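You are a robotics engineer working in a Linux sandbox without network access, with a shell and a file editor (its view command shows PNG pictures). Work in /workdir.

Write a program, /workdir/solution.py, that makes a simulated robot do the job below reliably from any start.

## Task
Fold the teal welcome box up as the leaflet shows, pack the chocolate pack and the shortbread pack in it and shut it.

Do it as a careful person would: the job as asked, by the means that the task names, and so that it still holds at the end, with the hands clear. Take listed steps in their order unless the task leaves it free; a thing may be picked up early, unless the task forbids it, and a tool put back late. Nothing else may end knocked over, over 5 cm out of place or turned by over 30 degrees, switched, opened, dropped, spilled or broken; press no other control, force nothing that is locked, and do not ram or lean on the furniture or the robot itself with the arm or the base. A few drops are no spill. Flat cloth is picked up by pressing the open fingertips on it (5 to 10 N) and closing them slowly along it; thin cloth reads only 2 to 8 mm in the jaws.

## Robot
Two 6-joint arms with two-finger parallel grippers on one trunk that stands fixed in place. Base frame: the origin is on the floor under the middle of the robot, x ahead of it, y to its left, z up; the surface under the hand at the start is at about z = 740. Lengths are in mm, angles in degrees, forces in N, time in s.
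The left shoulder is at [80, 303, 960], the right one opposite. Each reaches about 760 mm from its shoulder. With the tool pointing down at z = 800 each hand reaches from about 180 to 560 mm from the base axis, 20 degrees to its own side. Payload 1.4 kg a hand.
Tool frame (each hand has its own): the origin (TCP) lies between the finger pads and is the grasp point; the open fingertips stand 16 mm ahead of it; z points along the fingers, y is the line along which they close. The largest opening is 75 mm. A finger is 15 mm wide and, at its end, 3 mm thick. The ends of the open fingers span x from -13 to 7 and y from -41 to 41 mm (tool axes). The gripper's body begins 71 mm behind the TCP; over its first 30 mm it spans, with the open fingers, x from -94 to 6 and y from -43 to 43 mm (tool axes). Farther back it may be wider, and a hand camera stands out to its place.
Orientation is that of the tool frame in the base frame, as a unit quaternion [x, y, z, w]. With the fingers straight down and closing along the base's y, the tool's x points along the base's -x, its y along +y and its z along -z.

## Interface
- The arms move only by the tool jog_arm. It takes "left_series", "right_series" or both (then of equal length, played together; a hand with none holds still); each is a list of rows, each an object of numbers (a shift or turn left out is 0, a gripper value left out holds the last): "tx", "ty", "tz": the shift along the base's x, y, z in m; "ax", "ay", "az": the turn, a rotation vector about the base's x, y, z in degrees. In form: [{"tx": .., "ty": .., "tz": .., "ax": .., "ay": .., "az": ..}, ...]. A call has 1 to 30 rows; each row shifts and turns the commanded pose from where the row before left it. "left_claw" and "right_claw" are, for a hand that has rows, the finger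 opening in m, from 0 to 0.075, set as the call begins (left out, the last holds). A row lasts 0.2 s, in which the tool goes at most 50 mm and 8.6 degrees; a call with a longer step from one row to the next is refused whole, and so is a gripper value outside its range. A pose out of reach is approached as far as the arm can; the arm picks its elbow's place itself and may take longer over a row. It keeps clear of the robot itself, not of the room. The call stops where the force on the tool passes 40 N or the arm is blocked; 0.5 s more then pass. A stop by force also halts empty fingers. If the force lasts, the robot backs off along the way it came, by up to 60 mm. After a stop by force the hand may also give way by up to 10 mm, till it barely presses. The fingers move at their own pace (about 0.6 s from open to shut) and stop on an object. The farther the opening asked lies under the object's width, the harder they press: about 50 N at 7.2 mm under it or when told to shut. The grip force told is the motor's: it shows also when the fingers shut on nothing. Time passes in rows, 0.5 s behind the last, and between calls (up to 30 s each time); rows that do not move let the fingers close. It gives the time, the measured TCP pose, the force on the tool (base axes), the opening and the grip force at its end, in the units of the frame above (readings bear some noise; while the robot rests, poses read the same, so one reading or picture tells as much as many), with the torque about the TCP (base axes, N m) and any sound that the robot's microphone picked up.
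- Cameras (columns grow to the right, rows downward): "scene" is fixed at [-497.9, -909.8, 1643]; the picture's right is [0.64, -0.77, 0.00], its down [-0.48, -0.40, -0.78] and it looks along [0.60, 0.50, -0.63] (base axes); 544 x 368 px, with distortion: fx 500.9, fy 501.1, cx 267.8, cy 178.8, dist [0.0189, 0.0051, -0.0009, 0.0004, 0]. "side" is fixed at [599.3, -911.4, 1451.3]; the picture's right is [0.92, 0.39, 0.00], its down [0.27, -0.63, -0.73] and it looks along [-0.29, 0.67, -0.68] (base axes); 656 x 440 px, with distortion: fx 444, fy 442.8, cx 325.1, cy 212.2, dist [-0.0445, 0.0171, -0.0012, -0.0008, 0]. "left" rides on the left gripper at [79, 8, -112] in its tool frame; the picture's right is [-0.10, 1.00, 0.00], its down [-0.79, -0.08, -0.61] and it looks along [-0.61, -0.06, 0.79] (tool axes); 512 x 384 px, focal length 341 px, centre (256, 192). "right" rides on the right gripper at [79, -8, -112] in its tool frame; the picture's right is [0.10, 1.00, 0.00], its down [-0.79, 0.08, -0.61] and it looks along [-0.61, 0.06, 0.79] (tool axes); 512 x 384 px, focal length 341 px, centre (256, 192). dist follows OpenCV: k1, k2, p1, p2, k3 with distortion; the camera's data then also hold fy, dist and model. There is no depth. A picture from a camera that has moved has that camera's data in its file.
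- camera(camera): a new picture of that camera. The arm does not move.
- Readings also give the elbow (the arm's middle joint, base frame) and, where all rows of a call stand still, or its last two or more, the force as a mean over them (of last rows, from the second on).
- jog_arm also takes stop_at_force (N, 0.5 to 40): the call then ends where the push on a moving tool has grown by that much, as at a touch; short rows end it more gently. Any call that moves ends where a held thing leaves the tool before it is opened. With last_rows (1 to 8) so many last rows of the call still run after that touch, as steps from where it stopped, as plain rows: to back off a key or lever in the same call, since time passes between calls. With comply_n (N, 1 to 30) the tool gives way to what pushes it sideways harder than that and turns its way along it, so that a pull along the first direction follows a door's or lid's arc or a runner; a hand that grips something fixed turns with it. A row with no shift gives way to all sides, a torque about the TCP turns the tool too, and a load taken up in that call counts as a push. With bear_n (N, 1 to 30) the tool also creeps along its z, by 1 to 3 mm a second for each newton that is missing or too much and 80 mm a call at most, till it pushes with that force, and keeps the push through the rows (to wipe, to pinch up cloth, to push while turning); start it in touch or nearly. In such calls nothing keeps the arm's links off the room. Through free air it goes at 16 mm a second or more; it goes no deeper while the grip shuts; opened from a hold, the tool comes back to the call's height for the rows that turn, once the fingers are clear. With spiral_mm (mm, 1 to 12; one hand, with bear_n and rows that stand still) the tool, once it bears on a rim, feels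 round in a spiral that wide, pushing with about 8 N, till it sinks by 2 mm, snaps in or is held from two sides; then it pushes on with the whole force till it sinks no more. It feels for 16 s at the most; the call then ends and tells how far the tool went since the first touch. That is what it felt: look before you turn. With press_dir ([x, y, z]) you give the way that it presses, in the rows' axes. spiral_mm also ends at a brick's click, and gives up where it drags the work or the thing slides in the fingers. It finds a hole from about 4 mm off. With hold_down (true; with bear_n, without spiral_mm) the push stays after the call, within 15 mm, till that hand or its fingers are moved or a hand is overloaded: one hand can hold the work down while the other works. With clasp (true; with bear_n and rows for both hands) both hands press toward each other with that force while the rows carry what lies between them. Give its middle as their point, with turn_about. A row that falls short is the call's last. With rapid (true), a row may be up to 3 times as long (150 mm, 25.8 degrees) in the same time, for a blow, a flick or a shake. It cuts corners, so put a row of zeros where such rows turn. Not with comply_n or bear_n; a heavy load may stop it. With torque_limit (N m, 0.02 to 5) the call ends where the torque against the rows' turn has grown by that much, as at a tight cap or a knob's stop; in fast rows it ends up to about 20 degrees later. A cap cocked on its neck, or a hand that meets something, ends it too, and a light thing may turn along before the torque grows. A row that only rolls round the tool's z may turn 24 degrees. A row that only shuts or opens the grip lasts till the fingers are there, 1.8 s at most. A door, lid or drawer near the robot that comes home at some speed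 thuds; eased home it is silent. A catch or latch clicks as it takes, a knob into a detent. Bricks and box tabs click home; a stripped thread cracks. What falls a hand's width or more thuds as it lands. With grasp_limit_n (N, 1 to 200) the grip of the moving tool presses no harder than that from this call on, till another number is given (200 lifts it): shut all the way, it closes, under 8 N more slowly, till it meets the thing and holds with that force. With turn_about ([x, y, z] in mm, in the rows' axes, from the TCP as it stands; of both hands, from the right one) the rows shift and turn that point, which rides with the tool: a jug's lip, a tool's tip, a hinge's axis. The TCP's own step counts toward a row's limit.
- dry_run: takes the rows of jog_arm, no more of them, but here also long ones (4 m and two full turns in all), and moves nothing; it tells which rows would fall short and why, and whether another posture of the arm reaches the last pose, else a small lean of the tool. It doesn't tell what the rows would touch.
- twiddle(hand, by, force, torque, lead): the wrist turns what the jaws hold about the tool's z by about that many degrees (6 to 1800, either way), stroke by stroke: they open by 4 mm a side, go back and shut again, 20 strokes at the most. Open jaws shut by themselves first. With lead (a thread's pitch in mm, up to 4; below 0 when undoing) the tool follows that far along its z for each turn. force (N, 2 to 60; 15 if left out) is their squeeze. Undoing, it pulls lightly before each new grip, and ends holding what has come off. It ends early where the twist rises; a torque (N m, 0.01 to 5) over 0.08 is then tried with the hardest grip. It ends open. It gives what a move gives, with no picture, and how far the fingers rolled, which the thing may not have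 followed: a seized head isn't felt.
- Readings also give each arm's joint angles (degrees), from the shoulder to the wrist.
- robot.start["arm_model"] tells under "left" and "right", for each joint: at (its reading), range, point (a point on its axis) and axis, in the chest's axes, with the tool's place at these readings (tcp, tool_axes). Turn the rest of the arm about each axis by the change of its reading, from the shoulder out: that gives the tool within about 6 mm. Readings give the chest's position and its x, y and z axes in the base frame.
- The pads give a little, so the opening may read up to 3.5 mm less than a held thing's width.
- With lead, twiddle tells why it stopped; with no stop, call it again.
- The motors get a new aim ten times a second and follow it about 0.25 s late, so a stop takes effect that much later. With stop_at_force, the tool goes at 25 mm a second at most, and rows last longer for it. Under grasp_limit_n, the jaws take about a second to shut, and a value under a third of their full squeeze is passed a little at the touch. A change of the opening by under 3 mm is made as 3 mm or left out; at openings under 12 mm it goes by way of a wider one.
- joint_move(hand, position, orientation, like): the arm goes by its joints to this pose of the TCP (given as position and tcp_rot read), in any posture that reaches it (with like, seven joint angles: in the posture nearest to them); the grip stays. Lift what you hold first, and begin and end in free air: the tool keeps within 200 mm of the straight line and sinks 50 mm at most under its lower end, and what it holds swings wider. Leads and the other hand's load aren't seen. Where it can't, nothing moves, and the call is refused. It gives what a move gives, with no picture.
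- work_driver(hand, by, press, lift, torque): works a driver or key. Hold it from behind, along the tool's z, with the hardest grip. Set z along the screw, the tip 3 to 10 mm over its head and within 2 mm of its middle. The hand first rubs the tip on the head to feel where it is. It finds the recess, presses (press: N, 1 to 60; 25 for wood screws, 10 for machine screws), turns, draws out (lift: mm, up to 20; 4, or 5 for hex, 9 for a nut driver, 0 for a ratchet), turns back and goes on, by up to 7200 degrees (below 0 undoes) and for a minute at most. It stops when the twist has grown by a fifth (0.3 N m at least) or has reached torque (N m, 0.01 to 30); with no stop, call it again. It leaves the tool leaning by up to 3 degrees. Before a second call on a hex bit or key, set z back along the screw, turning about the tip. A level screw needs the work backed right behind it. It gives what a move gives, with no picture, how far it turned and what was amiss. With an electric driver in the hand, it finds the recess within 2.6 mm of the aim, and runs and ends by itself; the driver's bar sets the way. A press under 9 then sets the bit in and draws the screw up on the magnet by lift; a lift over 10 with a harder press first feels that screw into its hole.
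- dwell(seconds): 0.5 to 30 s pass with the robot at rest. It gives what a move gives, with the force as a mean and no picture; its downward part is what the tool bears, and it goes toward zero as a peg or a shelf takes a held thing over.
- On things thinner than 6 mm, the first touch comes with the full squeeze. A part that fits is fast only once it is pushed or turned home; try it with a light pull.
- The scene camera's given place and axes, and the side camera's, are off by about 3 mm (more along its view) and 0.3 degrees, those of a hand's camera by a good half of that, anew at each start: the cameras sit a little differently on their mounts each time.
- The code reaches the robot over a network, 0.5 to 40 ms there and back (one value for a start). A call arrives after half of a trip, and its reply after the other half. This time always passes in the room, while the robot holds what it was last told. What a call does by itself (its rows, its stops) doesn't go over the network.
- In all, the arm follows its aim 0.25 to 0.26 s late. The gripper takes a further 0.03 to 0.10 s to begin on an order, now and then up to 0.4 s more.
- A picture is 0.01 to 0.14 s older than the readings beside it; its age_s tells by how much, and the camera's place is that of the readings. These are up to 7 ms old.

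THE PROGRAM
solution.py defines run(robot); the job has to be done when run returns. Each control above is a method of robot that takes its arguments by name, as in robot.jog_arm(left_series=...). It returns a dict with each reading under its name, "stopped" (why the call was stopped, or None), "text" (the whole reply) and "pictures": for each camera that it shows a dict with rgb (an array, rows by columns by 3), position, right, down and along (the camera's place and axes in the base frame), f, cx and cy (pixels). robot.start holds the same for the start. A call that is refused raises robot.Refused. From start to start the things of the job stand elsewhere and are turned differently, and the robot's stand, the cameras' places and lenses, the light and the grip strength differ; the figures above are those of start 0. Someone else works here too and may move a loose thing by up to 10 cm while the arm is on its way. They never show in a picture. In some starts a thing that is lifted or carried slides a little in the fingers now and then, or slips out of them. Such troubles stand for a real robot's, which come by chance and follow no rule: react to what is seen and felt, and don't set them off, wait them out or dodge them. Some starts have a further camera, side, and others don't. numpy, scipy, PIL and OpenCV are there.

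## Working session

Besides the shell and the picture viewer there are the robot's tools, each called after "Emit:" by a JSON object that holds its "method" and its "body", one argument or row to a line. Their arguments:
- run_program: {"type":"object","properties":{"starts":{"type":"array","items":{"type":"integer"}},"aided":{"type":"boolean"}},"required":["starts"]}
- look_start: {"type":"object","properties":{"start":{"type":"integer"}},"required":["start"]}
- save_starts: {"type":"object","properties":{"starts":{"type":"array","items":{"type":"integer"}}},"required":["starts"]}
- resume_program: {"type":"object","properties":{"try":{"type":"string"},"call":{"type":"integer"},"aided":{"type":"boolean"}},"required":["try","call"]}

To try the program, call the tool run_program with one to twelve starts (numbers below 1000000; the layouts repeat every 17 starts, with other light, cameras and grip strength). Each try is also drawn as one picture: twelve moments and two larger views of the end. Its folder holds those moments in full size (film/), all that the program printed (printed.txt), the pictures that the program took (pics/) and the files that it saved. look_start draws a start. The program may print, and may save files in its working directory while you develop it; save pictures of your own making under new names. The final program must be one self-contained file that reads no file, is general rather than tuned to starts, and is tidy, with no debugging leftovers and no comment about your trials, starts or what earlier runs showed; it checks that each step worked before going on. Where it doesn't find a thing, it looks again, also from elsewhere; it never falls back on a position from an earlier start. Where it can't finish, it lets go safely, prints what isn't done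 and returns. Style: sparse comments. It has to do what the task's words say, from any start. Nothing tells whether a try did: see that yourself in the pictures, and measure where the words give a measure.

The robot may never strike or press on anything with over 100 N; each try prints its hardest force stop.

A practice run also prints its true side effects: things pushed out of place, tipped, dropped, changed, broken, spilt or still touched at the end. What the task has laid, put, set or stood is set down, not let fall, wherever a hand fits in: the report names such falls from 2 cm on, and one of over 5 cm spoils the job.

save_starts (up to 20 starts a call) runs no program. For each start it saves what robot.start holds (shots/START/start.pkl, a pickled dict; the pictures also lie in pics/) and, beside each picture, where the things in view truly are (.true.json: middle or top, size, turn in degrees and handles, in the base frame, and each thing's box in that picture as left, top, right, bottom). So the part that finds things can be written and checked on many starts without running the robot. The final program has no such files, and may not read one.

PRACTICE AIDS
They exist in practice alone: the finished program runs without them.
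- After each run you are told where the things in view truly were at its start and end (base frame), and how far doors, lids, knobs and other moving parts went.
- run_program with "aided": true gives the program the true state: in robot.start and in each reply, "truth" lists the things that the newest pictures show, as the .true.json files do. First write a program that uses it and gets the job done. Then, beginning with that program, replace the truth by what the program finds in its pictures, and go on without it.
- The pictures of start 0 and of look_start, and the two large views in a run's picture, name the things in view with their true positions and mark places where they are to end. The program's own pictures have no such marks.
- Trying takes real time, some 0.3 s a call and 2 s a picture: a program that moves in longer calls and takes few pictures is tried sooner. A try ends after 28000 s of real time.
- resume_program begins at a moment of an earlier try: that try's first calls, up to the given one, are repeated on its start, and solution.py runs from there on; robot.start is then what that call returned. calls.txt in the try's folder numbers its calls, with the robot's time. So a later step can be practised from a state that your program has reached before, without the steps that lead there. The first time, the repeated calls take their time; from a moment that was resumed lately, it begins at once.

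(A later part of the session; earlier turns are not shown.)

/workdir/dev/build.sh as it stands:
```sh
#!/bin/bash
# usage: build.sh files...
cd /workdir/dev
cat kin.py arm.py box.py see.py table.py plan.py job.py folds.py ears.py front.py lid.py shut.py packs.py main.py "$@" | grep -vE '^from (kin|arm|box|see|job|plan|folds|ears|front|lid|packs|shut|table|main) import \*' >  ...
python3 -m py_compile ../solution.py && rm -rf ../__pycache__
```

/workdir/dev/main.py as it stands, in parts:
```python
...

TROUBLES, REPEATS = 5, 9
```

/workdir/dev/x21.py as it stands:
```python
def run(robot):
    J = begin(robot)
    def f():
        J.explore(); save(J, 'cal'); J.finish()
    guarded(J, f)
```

```bash
cd /workdir/dev; cat shut.py packs.py
```

```text
from lid import *


class Pin(Hold):
    """Shut fingertips on top of the front wall, leaning away from the lid's way."""
    within = 1.3

    def __init__(self, cell, x, turn, lean, spin):
        ahead = cell.belief.place[2] / RAD + 90 + turn
        self.hand, self.push, self.options = 'left', -14 * UP, (x, turn, lean, spin)
        self.R = leaning(ahead, lean, ahead + spin)
        self.tip = lowest_corner(self.R, (-3, 3))
        self.p = cell.spot(x, -74.5, 52.2) - self.R @ self.tip
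        self.path = self.p[None]
        self.cost = abs(turn) / 100 + abs(x) / 100 + lean / 100


class Shut:
    """The open jaws over the lid's end. One fingertip pushes the lid, whose angle counts from the table behind the box;
    near the end the other hooks the flap in."""
    hand, wide, narrow, reach, bent = 'right', 75.0, 64.0, 120.0, 114.0

    def __init__(self, cell, flip, side, x):
        self.state, self.flip, self.side, self.x, self.options = cell.belief.state, flip, side, x, (flip, side, x)
        self.rest, self.flap = cell.belief.angle('lid'), cell.belief.angle('flap')
        self.start = cell.belief.angle('back') + self.rest
        self.across, self.back = cell.way(1, 0), cell.way(0, 1)
        self.cost = abs(side) / 150 + abs(x) / 100

    def face(self, name, angle, y, flap=0.0, upright=90.0):
        """A point on the outer face of the lid or the flap, and the way into that face."""
        back = min(angle - self.rest, upright)
        R, t = panel_frame(shaped(self.state, {'back': back, 'lid': angle - back, 'flap': flap}), name)
        return R @ [self.x, y, -HALF] + t, R[:, 2]

    def pose(self, point, jaws, width):
        """The pushing fingertip at a point, with the other one lying from it along jaws."""
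        R = rot(jaws * self.side * RAD) @ frame(np.cross(self.across, jaws), self.flip * jaws)
        return point - R @ [lowest_corner(R, [0])[0] * bool(self.side), -self.flip * width / 2, 16], R

    def push(self, angle, width, gap=0.0, force=0.0, reach=reach):
        lean = np.interp(angle, (90, 150, 180), (35, 16, 10))
        point, way = self.face('lid', angle, 130.6 + reach)
        gap += (153 - reach) * max(np.tan((90 - lean - angle) * RAD), 0) if angle < 90 else 0
        return (*self.pose(point - gap * way, rot(-self.across * lean * RAD) @ -self.back, width), force * way)

    def hook(self, angle, flap):
        tip, _ = self.face('flap', angle, 283.7 + np.interp(angle, (152, 168), (30, 25)), flap, 86)
        end, down = self.face('lid', angle, 283.7, 0, 86)
        depth = (tip - end) @ down
        point = tip - depth * down + np.cross(self.across, down) * np.sqrt(self.narrow ** 2 - depth ** 2)
        return (*self.pose(point, unit(tip - point), self.narrow), min(max(flap - self.flap, 0) / 16, 4) * self.back - 1.5 * UP)

    def outline(self, shared=False):
        angles = (140,) if shared else np.linspace(self.start, 140, 5)
        return [(*self.push(angle, self.wide)[:2], self.wide, 0 * UP) for angle in angles] + [
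            (*pose[:2], self.narrow, pose[2]) for pose in (self.hook(152, self.bent), self.hook(168, self.bent - 4), self.push(180, self.narrow, 0, 6))]


class Closer(Lid):
    def hook_flap(self, shut):
        """Draw the flap in, and lower the lid till the flap's edge is behind the front wall."""
        arm, lead, tip = self.arms[shut.hand], np.zeros(3), np.array([0, shut.flip * shut.narrow / 2, 16])
        steps = [(152, flap) for flap in np.linspace(shut.flap, shut.bent, 4)] + [(158, shut.bent - 2), (163, shut.bent - 4), (169, shut.bent - 6)]
        for a, b in zip(steps, steps[1:]):
            poses = [shut.hook(*stage) for stage in np.linspace(a, b, 3)[1:]]
            for _ in range(4):
                with suppress(Slip):
                    self.follow({shut.hand: [(p + lead, R, force) for p, R, force in poses]}, rest=0, point=tip)
                (p, R, _), (at, axes) = poses[-1], arm.pose()
                short = p + R @ tip - at - axes @ tip
                lead = np.clip(lead + 0.7 * short, -25, [25, 25, 5])
                lead -= shut.back * min(lead @ shut.back + 5, 0)
                self.note('hook', 'left', np.round(b), self.in_box(p + R @ tip), self.in_box(at + axes @ tip))
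                if b[1] < 100 or short @ shut.back < 3 and (b[0] < 169 or short[2] > -4):
                    break
                poses = poses[-1:]

    def close(self):
        shut, pin = self.plan('shut the lid', lambda: [
            Shut(self, flip, side, x) for flip in (1, -1) for side in range(-30, 31, 15) for x in (-12, 12)], LID, lambda: self.choose([
                Pin(self, x, turn, lean, spin) for x in (-20, 20) for turn in range(-30, 31, 15) for lean in (52, 60) for spin in (90, 270)], NAMES), 8)
        hand, arm = shut.hand, self.arms[shut.hand]
        self.note('pinned', pin.hand, self.in_box(self.arms[pin.hand].pose()[0] + self.arms[pin.hand].pose()[1] @ pin.tip))
        p, R, _ = shut.push(shut.start, shut.wide, 14)
        self.travel(hand, p - 70 * R[:, 2], R, shut.wide)
        self.go(hand, p, R, 12)
        self.follow({hand: [shut.push(angle, shut.wide, 0, 1.0 * (angle > 90)) for angle in np.arange(shut.start, 145, 2)]})
        self.follow({hand: [shut.push(angle, shut.narrow, 0, 1) for angle in (146, 149, 152)]}, {hand: shut.narrow})
        self.wait(6)
        self.note('narrow', hand)
        save(self, 'half')
        if self.arms[pin.hand].pose()[0][2] < pin.p[2] - 14:
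            raise Trouble('the fingers have slipped off the front wall')
        self.hook_flap(shut)
        with suppress(Slip):
            self.go(hand, *shut.push(172, shut.narrow, reach=95)[:2], 8, 4, force=-2.5 * UP)
        self.note('unhooked', hand)
        self.follow({pin.hand: [(pin.p, pin.R, share * pin.push) for share in (0.6, 0.3, 0)]}, point=pin.tip)
        self.go(pin.hand, pin.p - 55 * pin.R[:, 2] + 4 * UP, pin.R, 10)
        for force in (3, 5, 8):
            self.follow({hand: [shut.push(180, shut.narrow, 0, force, 95)] * 2})
            self.note(f'home {force}', hand, arm.force)
        self.wait(12)
        self.follow({hand: [shut.push(180, shut.narrow, gap, 3 * (gap < 0), 95) for gap in (-1, 0, 15, 40, 70, 100, 140)]})
        self.note('free', hand)
        self.wait(6)
        self.belief.assume(shaped(self.belief.state, {'back': 52, 'lid': 50}))
        self.park(pin.hand)
        self.review_lid(hand)

    def press_lid(self):
        """Press a lid down whose flap is already behind the front wall."""
        for hand in SIGN:
            for hold in self.presses(hand, [[self.spot(x, -30, 53)] for x in (0, -25, 25)], 8, (0, 20), NAMES)[:1]:
                self.park(OTHER[hand])
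                self.hold(hold)
                self.wait(12)
                self.unhold(hold)
                self.belief.assume(shaped(self.belief.state, {'back': 52, 'lid': 50}))
                return self.review_lid(hand)
        raise Trouble('no hand can press the lid')

    def review_lid(self, hand):
        """See how far the lid stands open."""
        self.belief.loosen(6, 2, 3)
        self.review(hand, ['back', 'lid', 'flap'], [(52, 50, 58), (52, 50, 30), (48, 25, 60), (36, 0, 60), (3, 0, 60), (90, 62, 58), (90, 76, 96), (90, 89, 90)])
        for name in ('back', 'lid', 'flap') if self.swing() < 160 else ('lid',):
            self.check(hand, name, 8)
from shut import *

# ---------------------------------------------------------------- the packs


class Carry:
    """A pack taken across its width and set down at a goal."""

    def __init__(self, pack, goal, hand, flip, lean, shift, laps):
        self.hand, self.pack, self.goal, self.options = hand, pack, goal, (hand, flip, lean, shift, laps)
        along = heading(pack.yaw / RAD)
        self.R = frame(-UP + np.tan(lean * RAD) * along, flip * np.cross(UP, along))
        self.p = pack.centre - np.sign(lean) * shift * along - self.R @ [-3, 0, 8]
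        self.p[2] = pack.centre[2] - pack.size[2] / 2 + 4 - self.R[2] @ lowest_corner(self.R, [0])
        self.turn, self.width = (goal.yaw - pack.yaw) % np.pi - laps * np.pi, pack.size[1]
        self.opening = 75 if pack.centre[2] - pack.size[2] / 2 < TABLE + 1 else self.width + 12
        self.cost = abs(lean) / 60 + abs(self.turn) / 20 + shift / 40

    def load(self, t, height=0.0):
        return self.pack.moved(*(t * (self.goal.centre - self.pack.centre) + height * UP), t * self.turn)

    def pose(self, t, height=0.0):
        R = rz(t * self.turn)
        return self.load(t, height).centre + R @ (self.p - self.pack.centre), R @ self.R

    def outline(self):
        return [(*self.pose(0, height), self.opening, 0 * UP) for height in (0, 60)] + [
            (*self.pose(t, height), self.width + 8, 0 * UP) for t, height in ((0.33, 70), (0.67, 70), (1, 70), (1, 0))]


class Rake(Hold):
    """Shut fingertips set behind a pack's long side, which take it along."""

    def __init__(self, cell, pack, way, shift, turn, lean, spin):
        top = pack.centre[2] + pack.size[2] / 2
        side = np.r_[(pack.centre - unit(way) * pack.size[1] / 2 + shift * heading(pack.yaw / RAD))[:2], top - 12]
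        super().__init__(cell, 0, 'left', np.linspace(side, side + way, 9), turn, lean, spin)
        fingers = hand_cloud(0) @ self.R.T + self.p
        self.path -= unit(way) * (((fingers[fingers[:, 2] < top + 3] - side) @ unit(way)).max() + 5)
        self.p, self.way, self.cost = self.path[0], way, abs(shift) / 100 + lean / 100


class Packer(Closer):
    def sight_pack(self, name, views):
        """Take the best sight of a pack in these views as its place, and tell how good it is."""
        pack, share = max((find_pack(view, name) for view in views if view), key=lambda found: found[1], default=(None, 0))
        if share > 0.3:
            if np.abs(self.in_box(pack.centre)[:2]).max() < 85:
                pack, share = max((find_pack(view, name, TABLE + 2 * HALF) for view in views if view), key=lambda found: found[1])
            self.packs[name] = pack or self.packs.get(name)
        self.note('sight', name and None, name, round(share, 2), self.robot.pack_error(name, pack))
        return share

    def spot_pack(self, name):
        """Look at a pack from close by; where it is not at its place, look round for it."""
        for tries in range(7):
            if name in self.packs and self.sight_pack(name, [self.peer('left', self.packs[name].centre, 210 + 20 * tries)]) > 0.86 - 0.05 * tries:
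                return self.packs[name]
            if tries or name not in self.packs:
                at = ((380, 200), (520, 100), (330, -30), (420, 380), (480, -120), (250, 150), (620, 200))[tries]
                self.sight_pack(name, [self.peer('left', at, 360, OVERVIEW), self.belief.view('scene', self.picture('scene'))])
        raise Trouble(f'the {name} pack is not to be seen')

    def carry(self, name, goal):
        """Move a pack to a goal; one that no hand can take is first raked nearer."""
        pack = self.packs.pop(name)
        moves = self.choose([Carry(pack, goal, hand, flip, lean, shift, laps) for hand in SIGN for flip in (1, -1)
                             for lean in range(-40, 41, 10) for shift in (0, 28) for laps in (0, 1)], ()) if pack.size[2] < 30 else []
        self.packs[name] = pack
        if not moves:
            return self.rake(name)
        move = moves[0]
        hand, arm = move.hand, self.arms[move.hand]
        self.note('carry', None, name, move.options, round(move.fit, 2))
        self.park(OTHER[hand])
        self.travel(hand, *move.pose(0, 60), move.opening)
        self.go(hand, *move.pose(0, 26), 12)
        self.settle(hand, *move.pose(0, 26), 2.5, 3)
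        self.go(hand, *move.pose(0), 8)
        self.grip(hand, move.width + 4, 1)
        self.grip(hand, move.width - 3.5)
        self.note('took', hand, arm.grip)
        if arm.grip < 5 or abs(arm.width - move.width + 1.5) > 4:
            self.grip(hand, move.opening)
            raise Trouble(f'the {name} pack was missed')
        p, R = arm.pose()
        move.p = move.p + np.outer(*[heading(pack.yaw / RAD)] * 2) @ (p - move.p) + UP * (p - move.p)[2]
        try:
            if not self.ferry(name, move, 0, 1):
                self.ferry(name, move, 1, 0)
        except Trouble:
            with suppress(Trouble):
                p, R = arm.pose()
                if arm.grip > 5 and arm.width > 40 and p[2] > move.p[2] + 8:
                    self.go(hand, np.r_[p[:2], move.p[2]], R, 5, stop_at_force=12)
            raise
        self.grip(hand, move.width + 8, 2)
        p, R = arm.pose()
        self.go(hand, p + 75 * UP, R, 12)

    def ferry(self, name, move, start, end):
        """Take the held pack low over what lies on its way and set it down; tell whether it came right down."""
        hand = move.hand
        del self.packs[name]
        things = self.space(hand, ()).things.data
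        steps = np.linspace(start, end, int(max(np.linalg.norm(move.goal.centre - move.pack.centre) / 18, abs(move.turn) / RAD / 6)) + 2)
        under = [(np.abs((things - load.centre) @ rz(load.yaw))[:, :2] < load.size[:2] / 2 + 30).all(1) & (things[:, 2] < TABLE + 60)
                 for load in map(move.load, steps)]
        heights = [things[near, 2].max(initial=TABLE) - TABLE + 17 for near in under]
        self.packs[name] = move.load(start)
        self.go(hand, *move.pose(start, heights[0]), 10, force=UP)
        for part in np.array_split(np.arange(len(steps)), len(steps) // 5 + 1):
            self.packs[name] = move.load(steps[part[len(part) // 2]])
            self.follow({hand: [move.pose(steps[k], max(heights[max(k - 1, 0):k + 2])) for k in part]}, force={hand: UP}, rest=0)
        self.packs[name] = move.load(end)
        for height in (heights[-1], 8):
            self.go(hand, *move.pose(end, height), 10, force=UP)
            self.settle(hand, *move.pose(end, height), 2.5, 3)
        self.go(hand, *move.pose(end, -2), 5, force=-UP)
        self.note('carried', hand, self.arms[hand].grip, self.arms[hand].pose()[0][2] - move.pose(end)[0][2])
        return self.arms[hand].pose()[0][2] < move.pose(end, 12)[0][2]

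    def rake(self, name):
        """Rake a pack toward the left hand's reach; one that stands on its edge falls flat by that."""
        pack = self.packs.pop(name)
        aside = heading(pack.yaw / RAD + 90)
        aside *= np.sign(aside @ ([350, 250, TABLE] - pack.centre))
        ways = [far * aside for far in (70, 45, 25) if self.has_room(pack.moved(*(far * aside), 0), 6)][:1]
        rakes = self.choose([Rake(self, pack, way, shift, turn, lean, spin) for way in ways for shift in (-40, -20, 0, 20, 40)
                             for turn in (-30, 0, 30) for lean in (0, 20, 35, 42, 48) for spin in (90, 180, 270)], ())
        self.packs[name] = pack
        if not rakes:
            raise Trouble(f'the {name} pack is out of reach')
        self.note('pull', None, name, rakes[0].way, rakes[0].options, round(rakes[0].fit, 2), rakes[0].cost)
        self.park('right')
        self.slide(rakes[:1])
        self.packs[name] = pack.moved(*(0.7 * rakes[0].way), 0)

    def has_room(self, pack, gap):
        """Whether a pack would lie on the table and clear of all else."""
        corners = pack.corners()
        others = cKDTree(np.vstack([self.fixtures, box_cloud(self.belief.place, self.belief.angles)] +
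                                   [surface(other.corners(), 6) for other in self.packs.values() if other.size[0] != pack.size[0]]))
        return corners[:, 0].min() > self.rim[0] + 8 and corners[:, 1].max() < self.rim[1] - 8 and others.query(surface(corners, 12))[0].min() > gap

    def clear_table(self):
        """Put the packs aside, out of the way of the folding."""
        for _ in range(8):
            names = [name for name, pack in self.packs.items() if pack.corners()[:, 1].min() < 235]
            if not names:
                return
            name = max(names, key=lambda name: self.packs[name].centre[1])
            self.spot_pack(name)
            size = PACKS[name]
            goals = [Pack(size, [x, y, TABLE + size[2] / 2], 0) for y in (330, 305, 280, 268, 400) for x in (350, 490, 400, 440, 300)]
            goals = [goal for goal in goals if self.has_room(goal, 24)]
            if not goals:
                raise Trouble(f'there is no room for the {name} pack')
            self.carry(name, goals[0])
            self.spot_pack(name)
        raise Trouble('the packs stay in the way')

    def stowed(self, name):
        corners = self.in_box(self.packs[name].corners())
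        return self.packs[name].size[2] < 30 and np.abs(corners[:, 0]).max() < 80 and -63 < corners[:, 1].min() and corners[:, 1].max() < 72

    def stow(self, name):
        """Lay a pack in the tray, in that half which the other leaves free."""
        others = [self.in_box(pack.centre) for other, pack in self.packs.items() if other != name and other not in self.loose()]
        self.locate('left')
        pack = self.spot_pack(name)
        if not self.stowed(name):
            x = -37 * (np.sign(others[0][0]) if others else 1 if name in self.loose() else -np.sign(self.in_box(pack.centre)[0]))
            self.carry(name, Pack(PACKS[name], self.spot(x, 4, 2 * HALF + PACKS[name][2] / 2), self.belief.place[2] + np.pi / 2))
            self.spot_pack(name)


OVERVIEW = (-0.55, 0, 0.83)
```

```bash
cd /workdir/dev; sed -i 's/^TROUBLES, REPEATS = 5, 9/TROUBLES, REPEATS = 8, 14/' main.py; ./build.sh harness.py xb.py x21.py; wc -l ../solution.py; df -h /workdir | tail -1; du -sh ../runs
```

```text
2727 ../solution.py
/dev/vda        252G  4.3G   77G   6% /
2.8G	../runs
```

Emit:
{"method": "run_program", "body": {
  "starts": [1706,1707,1708,1709,1710,1711,1712,1713,1714,1715,1716,1701],
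  "aided": true
}}

```text
start 1706: the program ran to its end; ended at 2388 s after 1180 calls; force stops 2, the hardest at 40 N; side effects: none; picture: runs/091_start1706/film.png
truly, at the start (base frame, mm): teal welcome box middle [456.0, -232.0, 741.0], turned 168.0 degrees; chocolate pack middle [531.0, 44.0, 749.0], turned 75.0 degrees; teal welcome box inside top [455.0, -234.0, 743.0], turned 168.0 degrees; shortbread pack middle [354.0, 217.0, 750.0], turned -177.0 degrees; teal welcome box right side middle [342.0, -208.0, 741.0], turned to 0.0 degrees (shut 90.0, open 0.0); teal welcome box right back ear middle [320.0, -311.0, 741.0], turned to 0.0 degrees (shut 90.0, open 0.0); teal welcome box right front ear middle [365.0, -103.0, 741.0], turned to -0.0 degrees (shut 90.0, open 0.0); teal welcome box back wall middle [434.0, -336.0, 741.0], turned to -0.0 degrees (shut 90.0, open 0.0); teal welcome box right lid wing middle [308.0, -416.0, 741.0], turned to 0.0 degrees (shut 90.0, open 0.0); teal welcome box front wall middle [478.0, -128.0, 741.0], turned to -0.0 degrees (shut 90.0, open 0.0); teal welcome box lid middle [412.0, -435.0, 741.0], turned to 0.0 degrees (shut 90.0, open 0.0); teal welcome box wall top middle [484.0, -101.0, 741.0], turned to -0.0 degrees (shut 90.0, open 0.0); teal welcome box inner wall middle [489.0, -74.0, 741.0], turned to 0.0 degrees (shut 90.0, open 0.0); teal welcome box left side middle [569.0, -256.0, 741.0], turned to 0.0 degrees (shut 90.0, open 0.0); teal welcome box left back ear middle [547.0, -360.0, 741.0], turned to 0.0 degrees (shut 90.0, open 0.0); teal welcome box left front ear middle [592.0, -151.0, 741.0], turned to -0.0 degrees (shut 90.0, open 0.0)
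truly, at the end (base frame, mm): teal welcome box middle [402.0, -21.0, 741.0], turned -180.0 degrees; chocolate pack middle [356.0, 324.0, 749.0], turned 179.0 degrees; teal welcome box inside top [402.0, -23.0, 743.0], turned -180.0 degrees; shortbread pack middle [495.0, 324.0, 750.0], turned 180.0 degrees; teal welcome box inner wall middle [401.0, 96.0, 777.0], turned to 71.5 degrees (shut 90.0, open 0.0); teal welcome box right front ear middle [330.0, 66.0, 772.0], turned to 71.0 degrees (shut 90.0, open 0.0); teal welcome box wall top middle [401.0, 110.0, 756.0], turned to 46.6 degrees (shut 90.0, open 0.0); teal welcome box front wall middle [401.0, 84.0, 747.0], turned to 13.1 degrees (shut 90.0, open 0.0); teal welcome box left front ear middle [469.0, 67.0, 770.0], turned to 70.2 degrees (shut 90.0, open 0.0); teal welcome box right side middle [304.0, -21.0, 765.0], turned to 74.8 degrees (shut 90.0, open 0.0); teal welcome box left side middle [497.0, -21.0, 766.0], turned to 81.4 degrees (shut 90.0, open 0.0); teal welcome box right back ear middle [330.0, -103.0, 772.0], turned to 82.8 degrees (shut 90.0, open 0.0); teal welcome box right lid wing middle [314.0, -147.0, 856.0], turned to 87.5 degrees (shut 90.0, open 0.0); teal welcome box lid flap middle [402.0, -175.0, 934.0], turned to 62.8 degrees (shut 90.0, open 0.0); teal welcome box lid middle [402.0, -164.0, 847.0], turned to 28.8 degrees (shut 90.0, open 0.0); teal welcome box left back ear middle [470.0, -102.0, 770.0], turned to 83.8 degrees (shut 90.0, open 0.0)
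truly, parts that move: teal welcome box right side turns from 90 (shut) to 0 (open) degrees: 0 at the start, 0 to 127.3 on the way, 74.8 at the end; teal welcome box right back ear turns from 90 (shut) to 0 (open) degrees: 0 at the start, -1.6 to 140.1 on the way, 82.8 at the end; teal welcome box right front ear turns from 90 (shut) to 0 (open) degrees: -0 at the start, -0.5 to 141.1 on the way, 71 at the end; teal welcome box back wall turns from 90 (shut) to 0 (open) degrees: -0 at the start, -2.4 to 87.4 on the way, 42.3 at the end; teal welcome box right lid wing turns from 90 (shut) to 0 (open) degrees: 0 at the start, 0 to 149.9 on the way, 87.5 at the end; teal welcome box front wall turns from 90 (shut) to 0 (open) degrees: -0 at the start, -0.3 to 91.6 on the way, 13.1 at the end; teal welcome box lid turns from 90 (shut) to 0 (open) degrees: 0 at the start, -11.5 to 59.5 on the way, 28.8 at the end; teal welcome box wall top turns from 90 (shut) to 0 (open) degrees: -0 at the start, -0.2 to 84.2 on the way, 46.6 at the end

start 1707: the program ran to its end; ended at 1934 s after 968 calls; force stops 0; side effects: none; picture: runs/091_start1707/film.png
truly, at the start (base frame, mm): teal welcome box middle [308.0, -10.0, 741.0], turned -153.0 degrees; chocolate pack middle [421.0, 267.0, 749.0], turned 93.0 degrees; teal welcome box inside top [309.0, -12.0, 743.0], turned -153.0 degrees; shortbread pack middle [294.0, 238.0, 750.0], turned 8.0 degrees; teal welcome box right side middle [205.0, -63.0, 741.0], turned to 0.0 degrees (shut 90.0, open 0.0); teal welcome box back wall middle [357.0, -104.0, 741.0], turned to -0.0 degrees (shut 90.0, open 0.0); teal welcome box right back ear middle [254.0, -157.0, 741.0], turned to 0.0 degrees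 (shut 90.0, open 0.0); teal welcome box front wall middle [259.0, 84.0, 741.0], turned to -0.0 degrees (shut 90.0, open 0.0); teal welcome box right front ear middle [155.0, 32.0, 741.0], turned to -0.0 degrees (shut 90.0, open 0.0); teal welcome box wall top middle [246.0, 109.0, 741.0], turned to -0.0 degrees (shut 90.0, open 0.0); teal welcome box left side middle [411.0, 43.0, 741.0], turned to 0.0 degrees (shut 90.0, open 0.0); teal welcome box left front ear middle [361.0, 139.0, 741.0], turned to -0.0 degrees (shut 90.0, open 0.0); teal welcome box inner wall middle [234.0, 133.0, 741.0], turned to 0.0 degrees (shut 90.0, open 0.0); teal welcome box left back ear middle [459.0, -51.0, 741.0], turned to 0.0 degrees (shut 90.0, open 0.0); teal welcome box lid middle [403.0, -194.0, 741.0], turned to 0.0 degrees (shut 90.0, open 0.0); teal welcome box right lid wing middle [311.0, -246.0, 741.0], turned to 0.0 degrees (shut 90.0, open 0.0)
truly, at the end (base frame, mm): teal welcome box middle [394.0, 5.0, 741.0], turned -170.0 degrees; chocolate pack middle [429.0, 11.0, 752.0], turned 100.0 degrees; teal welcome box inside top [394.0, 3.0, 743.0], turned -170.0 degrees; shortbread pack middle [357.0, -4.0, 753.0], turned -80.0 degrees; teal welcome box right back ear middle [344.0, -84.0, 766.0], turned to 89.6 degrees (shut 90.0, open 0.0); teal welcome box right lid wing middle [308.0, -15.0, 768.0], turned to 87.9 degrees (shut 90.0, open 0.0); teal welcome box right side middle [304.0, -11.0, 766.0], turned to 89.7 degrees (shut 90.0, open 0.0); teal welcome box back wall middle [408.0, -77.0, 766.0], turned to 87.6 degrees (shut 90.0, open 0.0); teal welcome box lid middle [395.0, -2.0, 787.0], turned to 94.9 degrees (shut 90.0, open 0.0); teal welcome box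 left back ear middle [470.0, -62.0, 766.0], turned to 89.4 degrees (shut 90.0, open 0.0); teal welcome box wall top middle [381.0, 82.0, 791.0], turned to 88.2 degrees (shut 90.0, open 0.0); teal welcome box lid flap middle [382.0, 74.0, 764.0], turned to 84.4 degrees (shut 90.0, open 0.0); teal welcome box inner wall middle [381.0, 78.0, 767.0], turned to 91.4 degrees (shut 90.0, open 0.0); teal welcome box front wall middle [380.0, 85.0, 766.0], turned to 89.4 degrees (shut 90.0, open 0.0); teal welcome box left lid wing middle [480.0, 15.0, 768.0], turned to 91.7 degrees (shut 90.0, open 0.0); teal welcome box left side middle [484.0, 20.0, 766.0], turned to 89.7 degrees (shut 90.0, open 0.0)
truly, parts that move: teal welcome box right side turns from 90 (shut) to 0 (open) degrees: 0 at the start, -0.1 to 127.1 on the way, 89.7 at the end; teal welcome box back wall turns from 90 (shut) to 0 (open) degrees: -0 at the start, -1.5 to 90.5 on the way, 87.6 at the end; teal welcome box right back ear turns from 90 (shut) to 0 (open) degrees: 0 at the start, -1.4 to 141.1 on the way, 89.6 at the end; teal welcome box front wall turns from 90 (shut) to 0 (open) degrees: -0 at the start, -0.2 to 91.4 on the way, 89.4 at the end; teal welcome box right front ear turns from 90 (shut) to 0 (open) degrees: -0 at the start, -0 to 141.8 on the way, 89.6 at the end; teal welcome box wall top turns from 90 (shut) to 0 (open) degrees: -0 at the start, -0.2 to 89.1 on the way, 88.2 at the end; teal welcome box left side turns from 90 (shut) to 0 (open) degrees: 0 at the start, 0 to 138.7 on the way, 89.7 at the end; teal welcome box left front ear turns from 90 (shut) to 0 (open) degrees: -0 at the start, -6.1 to 132.5 on the way, 89.6 at the end

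start 1708: the program ran to its end; ended at 605 s after 345 calls; force stops 4, the hardest at 40 N; side effects: none; picture: runs/091_start1708/film.png
truly, at the start (base frame, mm): teal welcome box middle [451.0, -61.0, 741.0], turned -155.0 degrees; chocolate pack middle [506.0, 181.0, 749.0], turned 103.0 degrees; teal welcome box inside top [452.0, -63.0, 743.0], turned -155.0 degrees; shortbread pack middle [342.0, 206.0, 750.0], turned -107.0 degrees; teal welcome box right side middle [346.0, -110.0, 741.0], turned to 0.0 degrees (shut 90.0, open 0.0); teal welcome box right front ear middle [300.0, -13.0, 741.0], turned to -0.0 degrees (shut 90.0, open 0.0); teal welcome box inner wall middle [383.0, 85.0, 741.0], turned to 0.0 degrees (shut 90.0, open 0.0); teal welcome box wall top middle [394.0, 60.0, 741.0], turned to -0.0 degrees (shut 90.0, open 0.0); teal welcome box front wall middle [406.0, 35.0, 741.0], turned to -0.0 degrees (shut 90.0, open 0.0); teal welcome box right back ear middle [390.0, -206.0, 741.0], turned to 0.0 degrees (shut 90.0, open 0.0); teal welcome box back wall middle [496.0, -158.0, 741.0], turned to -0.0 degrees (shut 90.0, open 0.0); teal welcome box left front ear middle [511.0, 85.0, 741.0], turned to -0.0 degrees (shut 90.0, open 0.0); teal welcome box left side middle [556.0, -12.0, 741.0], turned to 0.0 degrees (shut 90.0, open 0.0); teal welcome box right lid wing middle [444.0, -297.0, 741.0], turned to 0.0 degrees (shut 90.0, open 0.0); teal welcome box lid middle [538.0, -249.0, 741.0], turned to 0.0 degrees (shut 90.0, open 0.0); teal welcome box left back ear middle [601.0, -108.0, 741.0], turned to 0.0 degrees (shut 90.0, open 0.0)
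truly, at the end (base frame, mm): teal welcome box middle [447.0, 11.0, 741.0], turned -179.0 degrees; chocolate pack middle [482.0, 328.0, 749.0], turned -179.0 degrees; teal welcome box inside top [447.0, 9.0, 743.0], turned -179.0 degrees; shortbread pack middle [340.0, 327.0, 750.0], turned 180.0 degrees; teal welcome box right side middle [331.0, 9.0, 742.0], turned to 1.0 degrees (shut 90.0, open 0.0); teal welcome box right back ear middle [333.0, -97.0, 742.0], turned to 0.9 degrees (shut 90.0, open 0.0); teal welcome box right front ear middle [329.0, 116.0, 742.0], turned to 0.6 degrees (shut 90.0, open 0.0); teal welcome box right lid wing middle [345.0, -201.0, 742.0], turned to 0.2 degrees (shut 90.0, open 0.0); teal welcome box back wall middle [449.0, -95.0, 742.0], turned to 0.0 degrees (shut 90.0, open 0.0); teal welcome box front wall middle [445.0, 117.0, 742.0], turned to 0.2 degrees (shut 90.0, open 0.0); teal welcome box lid middle [451.0, -196.0, 742.0], turned to -0.0 degrees (shut 90.0, open 0.0); teal welcome box wall top middle [445.0, 145.0, 742.0], turned to 0.5 degrees (shut 90.0, open 0.0); teal welcome box left side middle [545.0, 13.0, 765.0], turned to 75.4 degrees (shut 90.0, open 0.0); teal welcome box left back ear middle [547.0, -93.0, 765.0], turned to -1.3 degrees (shut 90.0, open 0.0); teal welcome box inner wall middle [444.0, 172.0, 742.0], turned to 0.2 degrees (shut 90.0, open 0.0); teal welcome box left front ear middle [543.0, 120.0, 765.0], turned to -1.0 degrees (shut 90.0, open 0.0)
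truly, parts that move: teal welcome box right side turns from 90 (shut) to 0 (open) degrees: 0 at the start, 0 to 3.2 on the way, 1 at the end; teal welcome box right front ear turns from 90 (shut) to 0 (open) degrees: -0 at the start, -0 to 2.2 on the way, 0.6 at the end; teal welcome box inner wall turns from 90 (shut) to 0 (open) degrees: 0 at the start, 0 to 0.2 on the way, 0.2 at the end; teal welcome box wall top turns from 90 (shut) to 0 (open) degrees: -0 at the start, -0.2 to 0.9 on the way, 0.5 at the end; teal welcome box front wall turns from 90 (shut) to 0 (open) degrees: -0 at the start, -0.1 to 2.2 on the way, 0.2 at the end; teal welcome box right back ear turns from 90 (shut) to 0 (open) degrees: 0 at the start, 0 to 2.7 on the way, 0.9 at the end; teal welcome box back wall turns from 90 (shut) to 0 (open) degrees: -0 at the start, -2 to 2.9 on the way, 0 at the end; teal welcome box left front ear turns from 90 (shut) to 0 (open) degrees: -0 at the start, -2.1 to -0 on the way, -1 at the end

start 1709: the program ran to its end; ended at 2321 s after 1239 calls; force stops 2, the hardest at 40 N; side effects: none; picture: runs/091_start1709/film.png
truly, at the start (base frame, mm): teal welcome box middle [341.0, -203.0, 741.0], turned -144.0 degrees; chocolate pack middle [433.0, 129.0, 749.0], turned 45.0 degrees; teal welcome box inside top [342.0, -205.0, 743.0], turned -144.0 degrees; shortbread pack middle [259.0, 103.0, 750.0], turned 103.0 degrees; teal welcome box right side middle [247.0, -272.0, 741.0], turned to 0.0 degrees (shut 90.0, open 0.0); teal welcome box back wall middle [403.0, -289.0, 741.0], turned to -0.0 degrees (shut 90.0, open 0.0); teal welcome box right back ear middle [309.0, -357.0, 741.0], turned to 0.0 degrees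 (shut 90.0, open 0.0); teal welcome box front wall middle [278.0, -118.0, 741.0], turned to -0.0 degrees (shut 90.0, open 0.0); teal welcome box right front ear middle [184.0, -185.0, 741.0], turned to -0.0 degrees (shut 90.0, open 0.0); teal welcome box wall top middle [262.0, -95.0, 741.0], turned to -0.0 degrees (shut 90.0, open 0.0); teal welcome box left side middle [435.0, -135.0, 741.0], turned to 0.0 degrees (shut 90.0, open 0.0); teal welcome box inner wall middle [246.0, -73.0, 741.0], turned to 0.0 degrees (shut 90.0, open 0.0); teal welcome box left back ear middle [497.0, -221.0, 741.0], turned to 0.0 degrees (shut 90.0, open 0.0); teal welcome box left front ear middle [371.0, -48.0, 741.0], turned to -0.0 degrees (shut 90.0, open 0.0); teal welcome box lid middle [463.0, -371.0, 741.0], turned to 0.0 degrees (shut 90.0, open 0.0); teal welcome box right lid wing middle [379.0, -436.0, 741.0], turned to 0.0 degrees (shut 90.0, open 0.0)
truly, at the end (base frame, mm): teal welcome box middle [375.0, 18.0, 741.0], turned -161.0 degrees; chocolate pack middle [350.0, 329.0, 749.0], turned 0.0 degrees; teal welcome box inside top [375.0, 16.0, 743.0], turned -161.0 degrees; shortbread pack middle [485.0, 328.0, 750.0], turned 180.0 degrees; teal welcome box right front ear middle [282.0, 73.0, 773.0], turned to 83.0 degrees (shut 90.0, open 0.0); teal welcome box inner wall middle [343.0, 109.0, 804.0], turned to 77.5 degrees (shut 90.0, open 0.0); teal welcome box right back ear middle [333.0, -82.0, 772.0], turned to 83.7 degrees (shut 90.0, open 0.0); teal welcome box back wall middle [408.0, -79.0, 754.0], turned to 31.7 degrees (shut 90.0, open 0.0); teal welcome box left back ear middle [468.0, -36.0, 772.0], turned to 84.0 degrees (shut 90.0, open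 0.0); teal welcome box wall top middle [338.0, 124.0, 784.0], turned to 4.9 degrees (shut 90.0, open 0.0); teal welcome box right side middle [282.0, -14.0, 765.0], turned to 75.0 degrees (shut 90.0, open 0.0); teal welcome box left side middle [467.0, 50.0, 765.0], turned to 76.0 degrees (shut 90.0, open 0.0); teal welcome box front wall middle [343.0, 109.0, 762.0], turned to 54.3 degrees (shut 90.0, open 0.0); teal welcome box left front ear middle [413.0, 120.0, 772.0], turned to 77.8 degrees (shut 90.0, open 0.0); teal welcome box lid middle [436.0, -161.0, 805.0], turned to -1.9 degrees (shut 90.0, open 0.0); teal welcome box right lid wing middle [344.0, -187.0, 821.0], turned to 62.1 degrees (shut 90.0, open 0.0)
truly, parts that move: teal welcome box right side turns from 90 (shut) to 0 (open) degrees: 0 at the start, 0 to 126.9 on the way, 75 at the end; teal welcome box back wall turns from 90 (shut) to 0 (open) degrees: -0 at the start, -1.2 to 84.7 on the way, 31.7 at the end; teal welcome box right back ear turns from 90 (shut) to 0 (open) degrees: 0 at the start, -0.4 to 141.8 on the way, 83.7 at the end; teal welcome box front wall turns from 90 (shut) to 0 (open) degrees: -0 at the start, -1.2 to 94.5 on the way, 54.3 at the end; teal welcome box right front ear turns from 90 (shut) to 0 (open) degrees: -0 at the start, -0.6 to 140.4 on the way, 83 at the end; teal welcome box wall top turns from 90 (shut) to 0 (open) degrees: -0 at the start, -19.4 to 81 on the way, 4.9 at the end; teal welcome box left side turns from 90 (shut) to 0 (open) degrees: 0 at the start, 0 to 129.8 on the way, 76 at the end; teal welcome box inner wall turns from 90 (shut) to 0 (open) degrees: 0 at the start, 0 to 138.2 on the way, 77.5 at the end

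start 1710: the program ran to its end; ended at 2069 s after 1029 calls; force stops 0; side effects: none; picture: runs/091_start1710/film.png
truly, at the start (base frame, mm): teal welcome box middle [354.0, -43.0, 741.0], turned 177.0 degrees; chocolate pack middle [478.0, 314.0, 749.0], turned 81.0 degrees; teal welcome box inside top [354.0, -45.0, 743.0], turned 177.0 degrees; shortbread pack middle [265.0, 203.0, 750.0], turned 0.0 degrees; teal welcome box back wall middle [348.0, -149.0, 741.0], turned to -0.0 degrees (shut 90.0, open 0.0); teal welcome box right side middle [238.0, -37.0, 741.0], turned to 0.0 degrees (shut 90.0, open 0.0); teal welcome box right back ear middle [232.0, -142.0, 741.0], turned to 0.0 degrees (shut 90.0, open 0.0); teal welcome box left side middle [470.0, -50.0, 741.0], turned to 0.0 degrees (shut 90.0, open 0.0); teal welcome box front wall middle [360.0, 63.0, 741.0], turned to -0.0 degrees (shut 90.0, open 0.0); teal welcome box left back ear middle [464.0, -155.0, 741.0], turned to 0.0 degrees (shut 90.0, open 0.0); teal welcome box lid middle [343.0, -250.0, 741.0], turned to 0.0 degrees (shut 90.0, open 0.0); teal welcome box wall top middle [362.0, 91.0, 741.0], turned to -0.0 degrees (shut 90.0, open 0.0); teal welcome box right lid wing middle [237.0, -247.0, 741.0], turned to 0.0 degrees (shut 90.0, open 0.0); teal welcome box inner wall middle [363.0, 118.0, 741.0], turned to 0.0 degrees (shut 90.0, open 0.0); teal welcome box left front ear middle [476.0, 58.0, 741.0], turned to -0.0 degrees (shut 90.0, open 0.0); teal welcome box left lid wing middle [448.0, -259.0, 741.0], turned to 0.0 degrees (shut 90.0, open 0.0)
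truly, at the end (base frame, mm): teal welcome box middle [401.0, 6.0, 741.0], turned -171.0 degrees; chocolate pack middle [436.0, 9.0, 752.0], turned 99.0 degrees; teal welcome box inside top [401.0, 4.0, 743.0], turned -171.0 degrees; shortbread pack middle [366.0, -5.0, 753.0], turned -81.0 degrees; teal welcome box lid middle [402.0, -1.0, 787.0], turned to 94.9 degrees (shut 90.0, open 0.0); teal welcome box right lid wing middle [315.0, -12.0, 768.0], turned to 88.5 degrees (shut 90.0, open 0.0); teal welcome box right side middle [310.0, -8.0, 766.0], turned to 89.7 degrees (shut 90.0, open 0.0); teal welcome box right back ear middle [349.0, -82.0, 766.0], turned to 89.4 degrees (shut 90.0, open 0.0); teal welcome box wall top middle [389.0, 83.0, 791.0], turned to 88.2 degrees (shut 90.0, open 0.0); teal welcome box back wall middle [413.0, -76.0, 766.0], turned to 87.6 degrees (shut 90.0, open 0.0); teal welcome box lid flap middle [390.0, 75.0, 764.0], turned to 84.4 degrees (shut 90.0, open 0.0); teal welcome box inner wall middle [389.0, 80.0, 767.0], turned to 91.3 degrees (shut 90.0, open 0.0); teal welcome box front wall middle [388.0, 87.0, 766.0], turned to 89.4 degrees (shut 90.0, open 0.0); teal welcome box left back ear middle [476.0, -62.0, 766.0], turned to 89.4 degrees (shut 90.0, open 0.0); teal welcome box left lid wing middle [487.0, 15.0, 768.0], turned to 90.7 degrees (shut 90.0, open 0.0); teal welcome box left side middle [491.0, 20.0, 766.0], turned to 89.7 degrees (shut 90.0, open 0.0)
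truly, parts that move: teal welcome box back wall turns from 90 (shut) to 0 (open) degrees: -0 at the start, -2.3 to 90.5 on the way, 87.6 at the end; teal welcome box right side turns from 90 (shut) to 0 (open) degrees: 0 at the start, 0 to 127.2 on the way, 89.7 at the end; teal welcome box right back ear turns from 90 (shut) to 0 (open) degrees: 0 at the start, -2 to 140.1 on the way, 89.4 at the end; teal welcome box left side turns from 90 (shut) to 0 (open) degrees: 0 at the start, 0 to 138.8 on the way, 89.7 at the end; teal welcome box front wall turns from 90 (shut) to 0 (open) degrees: -0 at the start, -1.3 to 94.2 on the way, 89.4 at the end; teal welcome box left back ear turns from 90 (shut) to 0 (open) degrees: 0 at the start, -6.4 to 142.2 on the way, 89.4 at the end; teal welcome box lid turns from 90 (shut) to 0 (open) degrees: 0 at the start, -11.9 to 94.9 on the way, 94.9 at the end; teal welcome box wall top turns from 90 (shut) to 0 (open) degrees: -0 at the start, -0.2 to 89.2 on the way, 88.2 at the end

start 1711: the program ran to its end; ended at 2060 s after 1042 calls; force stops 0; side effects: none; picture: runs/091_start1711/film.png
truly, at the start (base frame, mm): teal welcome box middle [455.0, -233.0, 741.0], turned 174.0 degrees; chocolate pack middle [594.0, 50.0, 749.0], turned -170.0 degrees; teal welcome box inside top [455.0, -235.0, 743.0], turned 174.0 degrees; shortbread pack middle [377.0, 97.0, 750.0], turned 34.0 degrees; teal welcome box right side middle [339.0, -221.0, 741.0], turned to 0.0 degrees (shut 90.0, open 0.0); teal welcome box right back ear middle [328.0, -326.0, 741.0], turned to 0.0 degrees (shut 90.0, open 0.0); teal welcome box right front ear middle [351.0, -114.0, 741.0], turned to -0.0 degrees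 (shut 90.0, open 0.0); teal welcome box back wall middle [443.0, -339.0, 741.0], turned to -0.0 degrees (shut 90.0, open 0.0); teal welcome box front wall middle [466.0, -128.0, 741.0], turned to -0.0 degrees (shut 90.0, open 0.0); teal welcome box right lid wing middle [327.0, -431.0, 741.0], turned to 0.0 degrees (shut 90.0, open 0.0); teal welcome box wall top middle [469.0, -100.0, 741.0], turned to -0.0 degrees (shut 90.0, open 0.0); teal welcome box inner wall middle [472.0, -73.0, 741.0], turned to 0.0 degrees (shut 90.0, open 0.0); teal welcome box lid middle [432.0, -439.0, 741.0], turned to 0.0 degrees (shut 90.0, open 0.0); teal welcome box left side middle [570.0, -246.0, 741.0], turned to 0.0 degrees (shut 90.0, open 0.0); teal welcome box left back ear middle [559.0, -351.0, 741.0], turned to 0.0 degrees (shut 90.0, open 0.0); teal welcome box left front ear middle [582.0, -139.0, 741.0], turned to -0.0 degrees (shut 90.0, open 0.0)
truly, at the end (base frame, mm): teal welcome box middle [394.0, 2.0, 741.0], turned -168.0 degrees; chocolate pack middle [429.0, 7.0, 752.0], turned 101.0 degrees; teal welcome box inside top [395.0, 0.0, 743.0], turned -168.0 degrees; shortbread pack middle [359.0, -6.0, 753.0], turned -78.0 degrees; teal welcome box right back ear middle [347.0, -88.0, 766.0], turned to 89.6 degrees (shut 90.0, open 0.0); teal welcome box lid middle [396.0, -5.0, 787.0], turned to 94.9 degrees (shut 90.0, open 0.0); teal welcome box back wall middle [411.0, -79.0, 766.0], turned to 87.6 degrees (shut 90.0, open 0.0); teal welcome box right lid wing middle [309.0, -20.0, 768.0], turned to 87.9 degrees (shut 90.0, open 0.0); teal welcome box right side middle [305.0, -17.0, 766.0], turned to 89.7 degrees (shut 90.0, open 0.0); teal welcome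 box left back ear middle [473.0, -62.0, 766.0], turned to 89.6 degrees (shut 90.0, open 0.0); teal welcome box wall top middle [379.0, 79.0, 791.0], turned to 88.8 degrees (shut 90.0, open 0.0); teal welcome box right front ear middle [317.0, 66.0, 766.0], turned to 89.6 degrees (shut 90.0, open 0.0); teal welcome box lid flap middle [380.0, 71.0, 764.0], turned to 83.8 degrees (shut 90.0, open 0.0); teal welcome box left lid wing middle [480.0, 15.0, 768.0], turned to 90.4 degrees (shut 90.0, open 0.0); teal welcome box inner wall middle [379.0, 75.0, 767.0], turned to 91.3 degrees (shut 90.0, open 0.0); teal welcome box left side middle [484.0, 20.0, 766.0], turned to 89.7 degrees (shut 90.0, open 0.0)
truly, parts that move: teal welcome box right side turns from 90 (shut) to 0 (open) degrees: 0 at the start, 0 to 127 on the way, 89.7 at the end; teal welcome box right back ear turns from 90 (shut) to 0 (open) degrees: 0 at the start, -0.3 to 141.5 on the way, 89.6 at the end; teal welcome box right front ear turns from 90 (shut) to 0 (open) degrees: -0 at the start, -0 to 141.5 on the way, 89.6 at the end; teal welcome box back wall turns from 90 (shut) to 0 (open) degrees: -0 at the start, -1.7 to 90.5 on the way, 87.6 at the end; teal welcome box front wall turns from 90 (shut) to 0 (open) degrees: -0 at the start, -0.2 to 91.7 on the way, 89.5 at the end; teal welcome box right lid wing turns from 90 (shut) to 0 (open) degrees: 0 at the start, 0 to 148.4 on the way, 87.9 at the end; teal welcome box wall top turns from 90 (shut) to 0 (open) degrees: -0 at the start, -0.2 to 89.4 on the way, 88.8 at the end; teal welcome box inner wall turns from 90 (shut) to 0 (open) degrees: 0 at the start, -0.8 to 123.6 on the way, 91.3 at the end

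start 1712: the program ran to its end; ended at 2391 s after 1254 calls; force stops 1, the hardest at 40 N; side effects: none; picture: runs/091_start1712/film.png
truly, at the start (base frame, mm): teal welcome box middle [464.0, -208.0, 741.0], turned -153.0 degrees; chocolate pack middle [351.0, 56.0, 749.0], turned 68.0 degrees; teal welcome box inside top [465.0, -210.0, 743.0], turned -153.0 degrees; shortbread pack middle [427.0, 216.0, 750.0], turned 178.0 degrees; teal welcome box right side middle [361.0, -262.0, 741.0], turned to 0.0 degrees (shut 90.0, open 0.0); teal welcome box right front ear middle [312.0, -166.0, 741.0], turned to -0.0 degrees (shut 90.0, open 0.0); teal welcome box inner wall middle [390.0, -65.0, 741.0], turned to 0.0 degrees (shut 90.0, open 0.0); teal welcome box wall top middle [403.0, -89.0, 741.0], turned to -0.0 degrees (shut 90.0, open 0.0); teal welcome box front wall middle [416.0, -114.0, 741.0], turned to -0.0 degrees (shut 90.0, open 0.0); teal welcome box right back ear middle [410.0, -355.0, 741.0], turned to 0.0 degrees (shut 90.0, open 0.0); teal welcome box back wall middle [513.0, -303.0, 741.0], turned to -0.0 degrees (shut 90.0, open 0.0); teal welcome box left front ear middle [518.0, -60.0, 741.0], turned to -0.0 degrees (shut 90.0, open 0.0); teal welcome box left side middle [568.0, -155.0, 741.0], turned to 0.0 degrees (shut 90.0, open 0.0); teal welcome box right lid wing middle [467.0, -444.0, 741.0], turned to 0.0 degrees (shut 90.0, open 0.0); teal welcome box lid middle [559.0, -393.0, 741.0], turned to 0.0 degrees (shut 90.0, open 0.0); teal welcome box left back ear middle [616.0, -249.0, 741.0], turned to 0.0 degrees (shut 90.0, open 0.0)
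truly, at the end (base frame, mm): teal welcome box middle [397.0, 2.0, 741.0], turned -171.0 degrees; chocolate pack middle [431.0, 5.0, 752.0], turned 99.0 degrees; teal welcome box inside top [397.0, 1.0, 743.0], turned -171.0 degrees; shortbread pack middle [358.0, -2.0, 753.0], turned 99.0 degrees; teal welcome box right front ear middle [323.0, 70.0, 766.0], turned to 89.6 degrees (shut 90.0, open 0.0); teal welcome box wall top middle [384.0, 80.0, 791.0], turned to 87.0 degrees (shut 90.0, open 0.0); teal welcome box front wall middle [384.0, 83.0, 766.0], turned to 89.4 degrees (shut 90.0, open 0.0); teal welcome box inner wall middle [385.0, 76.0, 767.0], turned to 92.2 degrees (shut 90.0, open 0.0); teal welcome box lid flap middle [386.0, 72.0, 764.0], turned to 84.8 degrees (shut 90.0, open 0.0); teal welcome box right side middle [306.0, -12.0, 766.0], turned to 89.6 degrees (shut 90.0, open 0.0); teal welcome box right lid wing middle [311.0, -16.0, 768.0], turned to 87.9 degrees (shut 90.0, open 0.0); teal welcome box lid middle [398.0, -5.0, 787.0], turned to 94.9 degrees (shut 90.0, open 0.0); teal welcome box left front ear middle [446.0, 89.0, 766.0], turned to 89.6 degrees (shut 90.0, open 0.0); teal welcome box right back ear middle [346.0, -85.0, 766.0], turned to 89.5 degrees (shut 90.0, open 0.0); teal welcome box left lid wing middle [483.0, 11.0, 768.0], turned to 91.1 degrees (shut 90.0, open 0.0); teal welcome box left side middle [487.0, 17.0, 766.0], turned to 89.9 degrees (shut 90.0, open 0.0)
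truly, parts that move: teal welcome box right side turns from 90 (shut) to 0 (open) degrees: 0 at the start, 0 to 126.9 on the way, 89.6 at the end; teal welcome box right front ear turns from 90 (shut) to 0 (open) degrees: -0 at the start, -0 to 141.8 on the way, 89.6 at the end; teal welcome box inner wall turns from 90 (shut) to 0 (open) degrees: 0 at the start, -0.2 to 126.7 on the way, 92.2 at the end; teal welcome box wall top turns from 90 (shut) to 0 (open) degrees: -0 at the start, -5 to 89.6 on the way, 87 at the end; teal welcome box front wall turns from 90 (shut) to 0 (open) degrees: -0 at the start, -2.3 to 92.3 on the way, 89.4 at the end; teal welcome box right back ear turns from 90 (shut) to 0 (open) degrees: 0 at the start, -0.8 to 141.4 on the way, 89.5 at the end; teal welcome box back wall turns from 90 (shut) to 0 (open) degrees: -0 at the start, -1.4 to 90.5 on the way, 87.6 at the end; teal welcome box left front ear turns from 90 (shut) to 0 (open) degrees: -0 at the start, -5.3 to 132.1 on the way, 89.6 at the end

start 1713: the program ran to its end; ended at 2140 s after 1034 calls; force stops 0; side effects: none; picture: runs/091_start1713/film.png
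truly, at the start (base frame, mm): teal welcome box middle [413.0, -302.0, 741.0], turned 167.0 degrees; chocolate pack middle [485.0, 5.0, 749.0], turned 21.0 degrees; teal welcome box inside top [412.0, -303.0, 743.0], turned 167.0 degrees; shortbread pack middle [347.0, 136.0, 750.0], turned -162.0 degrees; teal welcome box right side middle [300.0, -275.0, 741.0], turned to 0.0 degrees (shut 90.0, open 0.0); teal welcome box front wall middle [437.0, -198.0, 741.0], turned to -0.0 degrees (shut 90.0, open 0.0); teal welcome box back wall middle [388.0, -405.0, 741.0], turned to -0.0 degrees (shut 90.0, open 0.0); teal welcome box right back ear middle [276.0, -378.0, 741.0], turned to 0.0 degrees (shut 90.0, open 0.0); teal welcome box right front ear middle [324.0, -170.0, 741.0], turned to -0.0 degrees (shut 90.0, open 0.0); teal welcome box wall top middle [443.0, -171.0, 741.0], turned to -0.0 degrees (shut 90.0, open 0.0); teal welcome box left side middle [526.0, -328.0, 741.0], turned to 0.0 degrees (shut 90.0, open 0.0); teal welcome box inner wall middle [450.0, -144.0, 741.0], turned to 0.0 degrees (shut 90.0, open 0.0); teal welcome box left back ear middle [501.0, -431.0, 741.0], turned to 0.0 degrees (shut 90.0, open 0.0); teal welcome box left front ear middle [550.0, -224.0, 741.0], turned to -0.0 degrees (shut 90.0, open 0.0); teal welcome box lid middle [365.0, -503.0, 741.0], turned to 0.0 degrees (shut 90.0, open 0.0); teal welcome box right lid wing middle [261.0, -482.0, 741.0], turned to 0.0 degrees (shut 90.0, open 0.0)
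truly, at the end (base frame, mm): teal welcome box middle [400.0, 8.0, 741.0], turned -171.0 degrees; chocolate pack middle [436.0, 11.0, 752.0], turned -81.0 degrees; shortbread pack middle [362.0, 1.0, 753.0], turned 100.0 degrees; teal welcome box right back ear middle [350.0, -80.0, 766.0], turned to 89.4 degrees (shut 90.0, open 0.0); teal welcome box back wall middle [414.0, -74.0, 766.0], turned to 87.6 degrees (shut 90.0, open 0.0); teal welcome box right lid wing middle [315.0, -11.0, 769.0], turned to 91.1 degrees (shut 90.0, open 0.0); teal welcome box right side middle [310.0, -7.0, 766.0], turned to 89.6 degrees (shut 90.0, open 0.0); teal welcome box lid middle [401.0, 1.0, 788.0], turned to 94.6 degrees (shut 90.0, open 0.0); teal welcome box left back ear middle [476.0, -59.0, 766.0], turned to 89.4 degrees (shut 90.0, open 0.0); teal welcome box right front ear middle [326.0, 75.0, 766.0], turned to 89.6 degrees (shut 90.0, open 0.0); teal welcome box wall top middle [387.0, 85.0, 791.0], turned to 87.2 degrees (shut 90.0, open 0.0); teal welcome box lid flap middle [389.0, 77.0, 764.0], turned to 85.1 degrees (shut 90.0, open 0.0); teal welcome box left lid wing middle [486.0, 17.0, 769.0], turned to 92.6 degrees (shut 90.0, open 0.0); teal welcome box inner wall middle [388.0, 82.0, 767.0], turned to 91.9 degrees (shut 90.0, open 0.0); teal welcome box left side middle [490.0, 23.0, 766.0], turned to 89.6 degrees (shut 90.0, open 0.0); teal welcome box front wall middle [387.0, 89.0, 766.0], turned to 89.4 degrees (shut 90.0, open 0.0)
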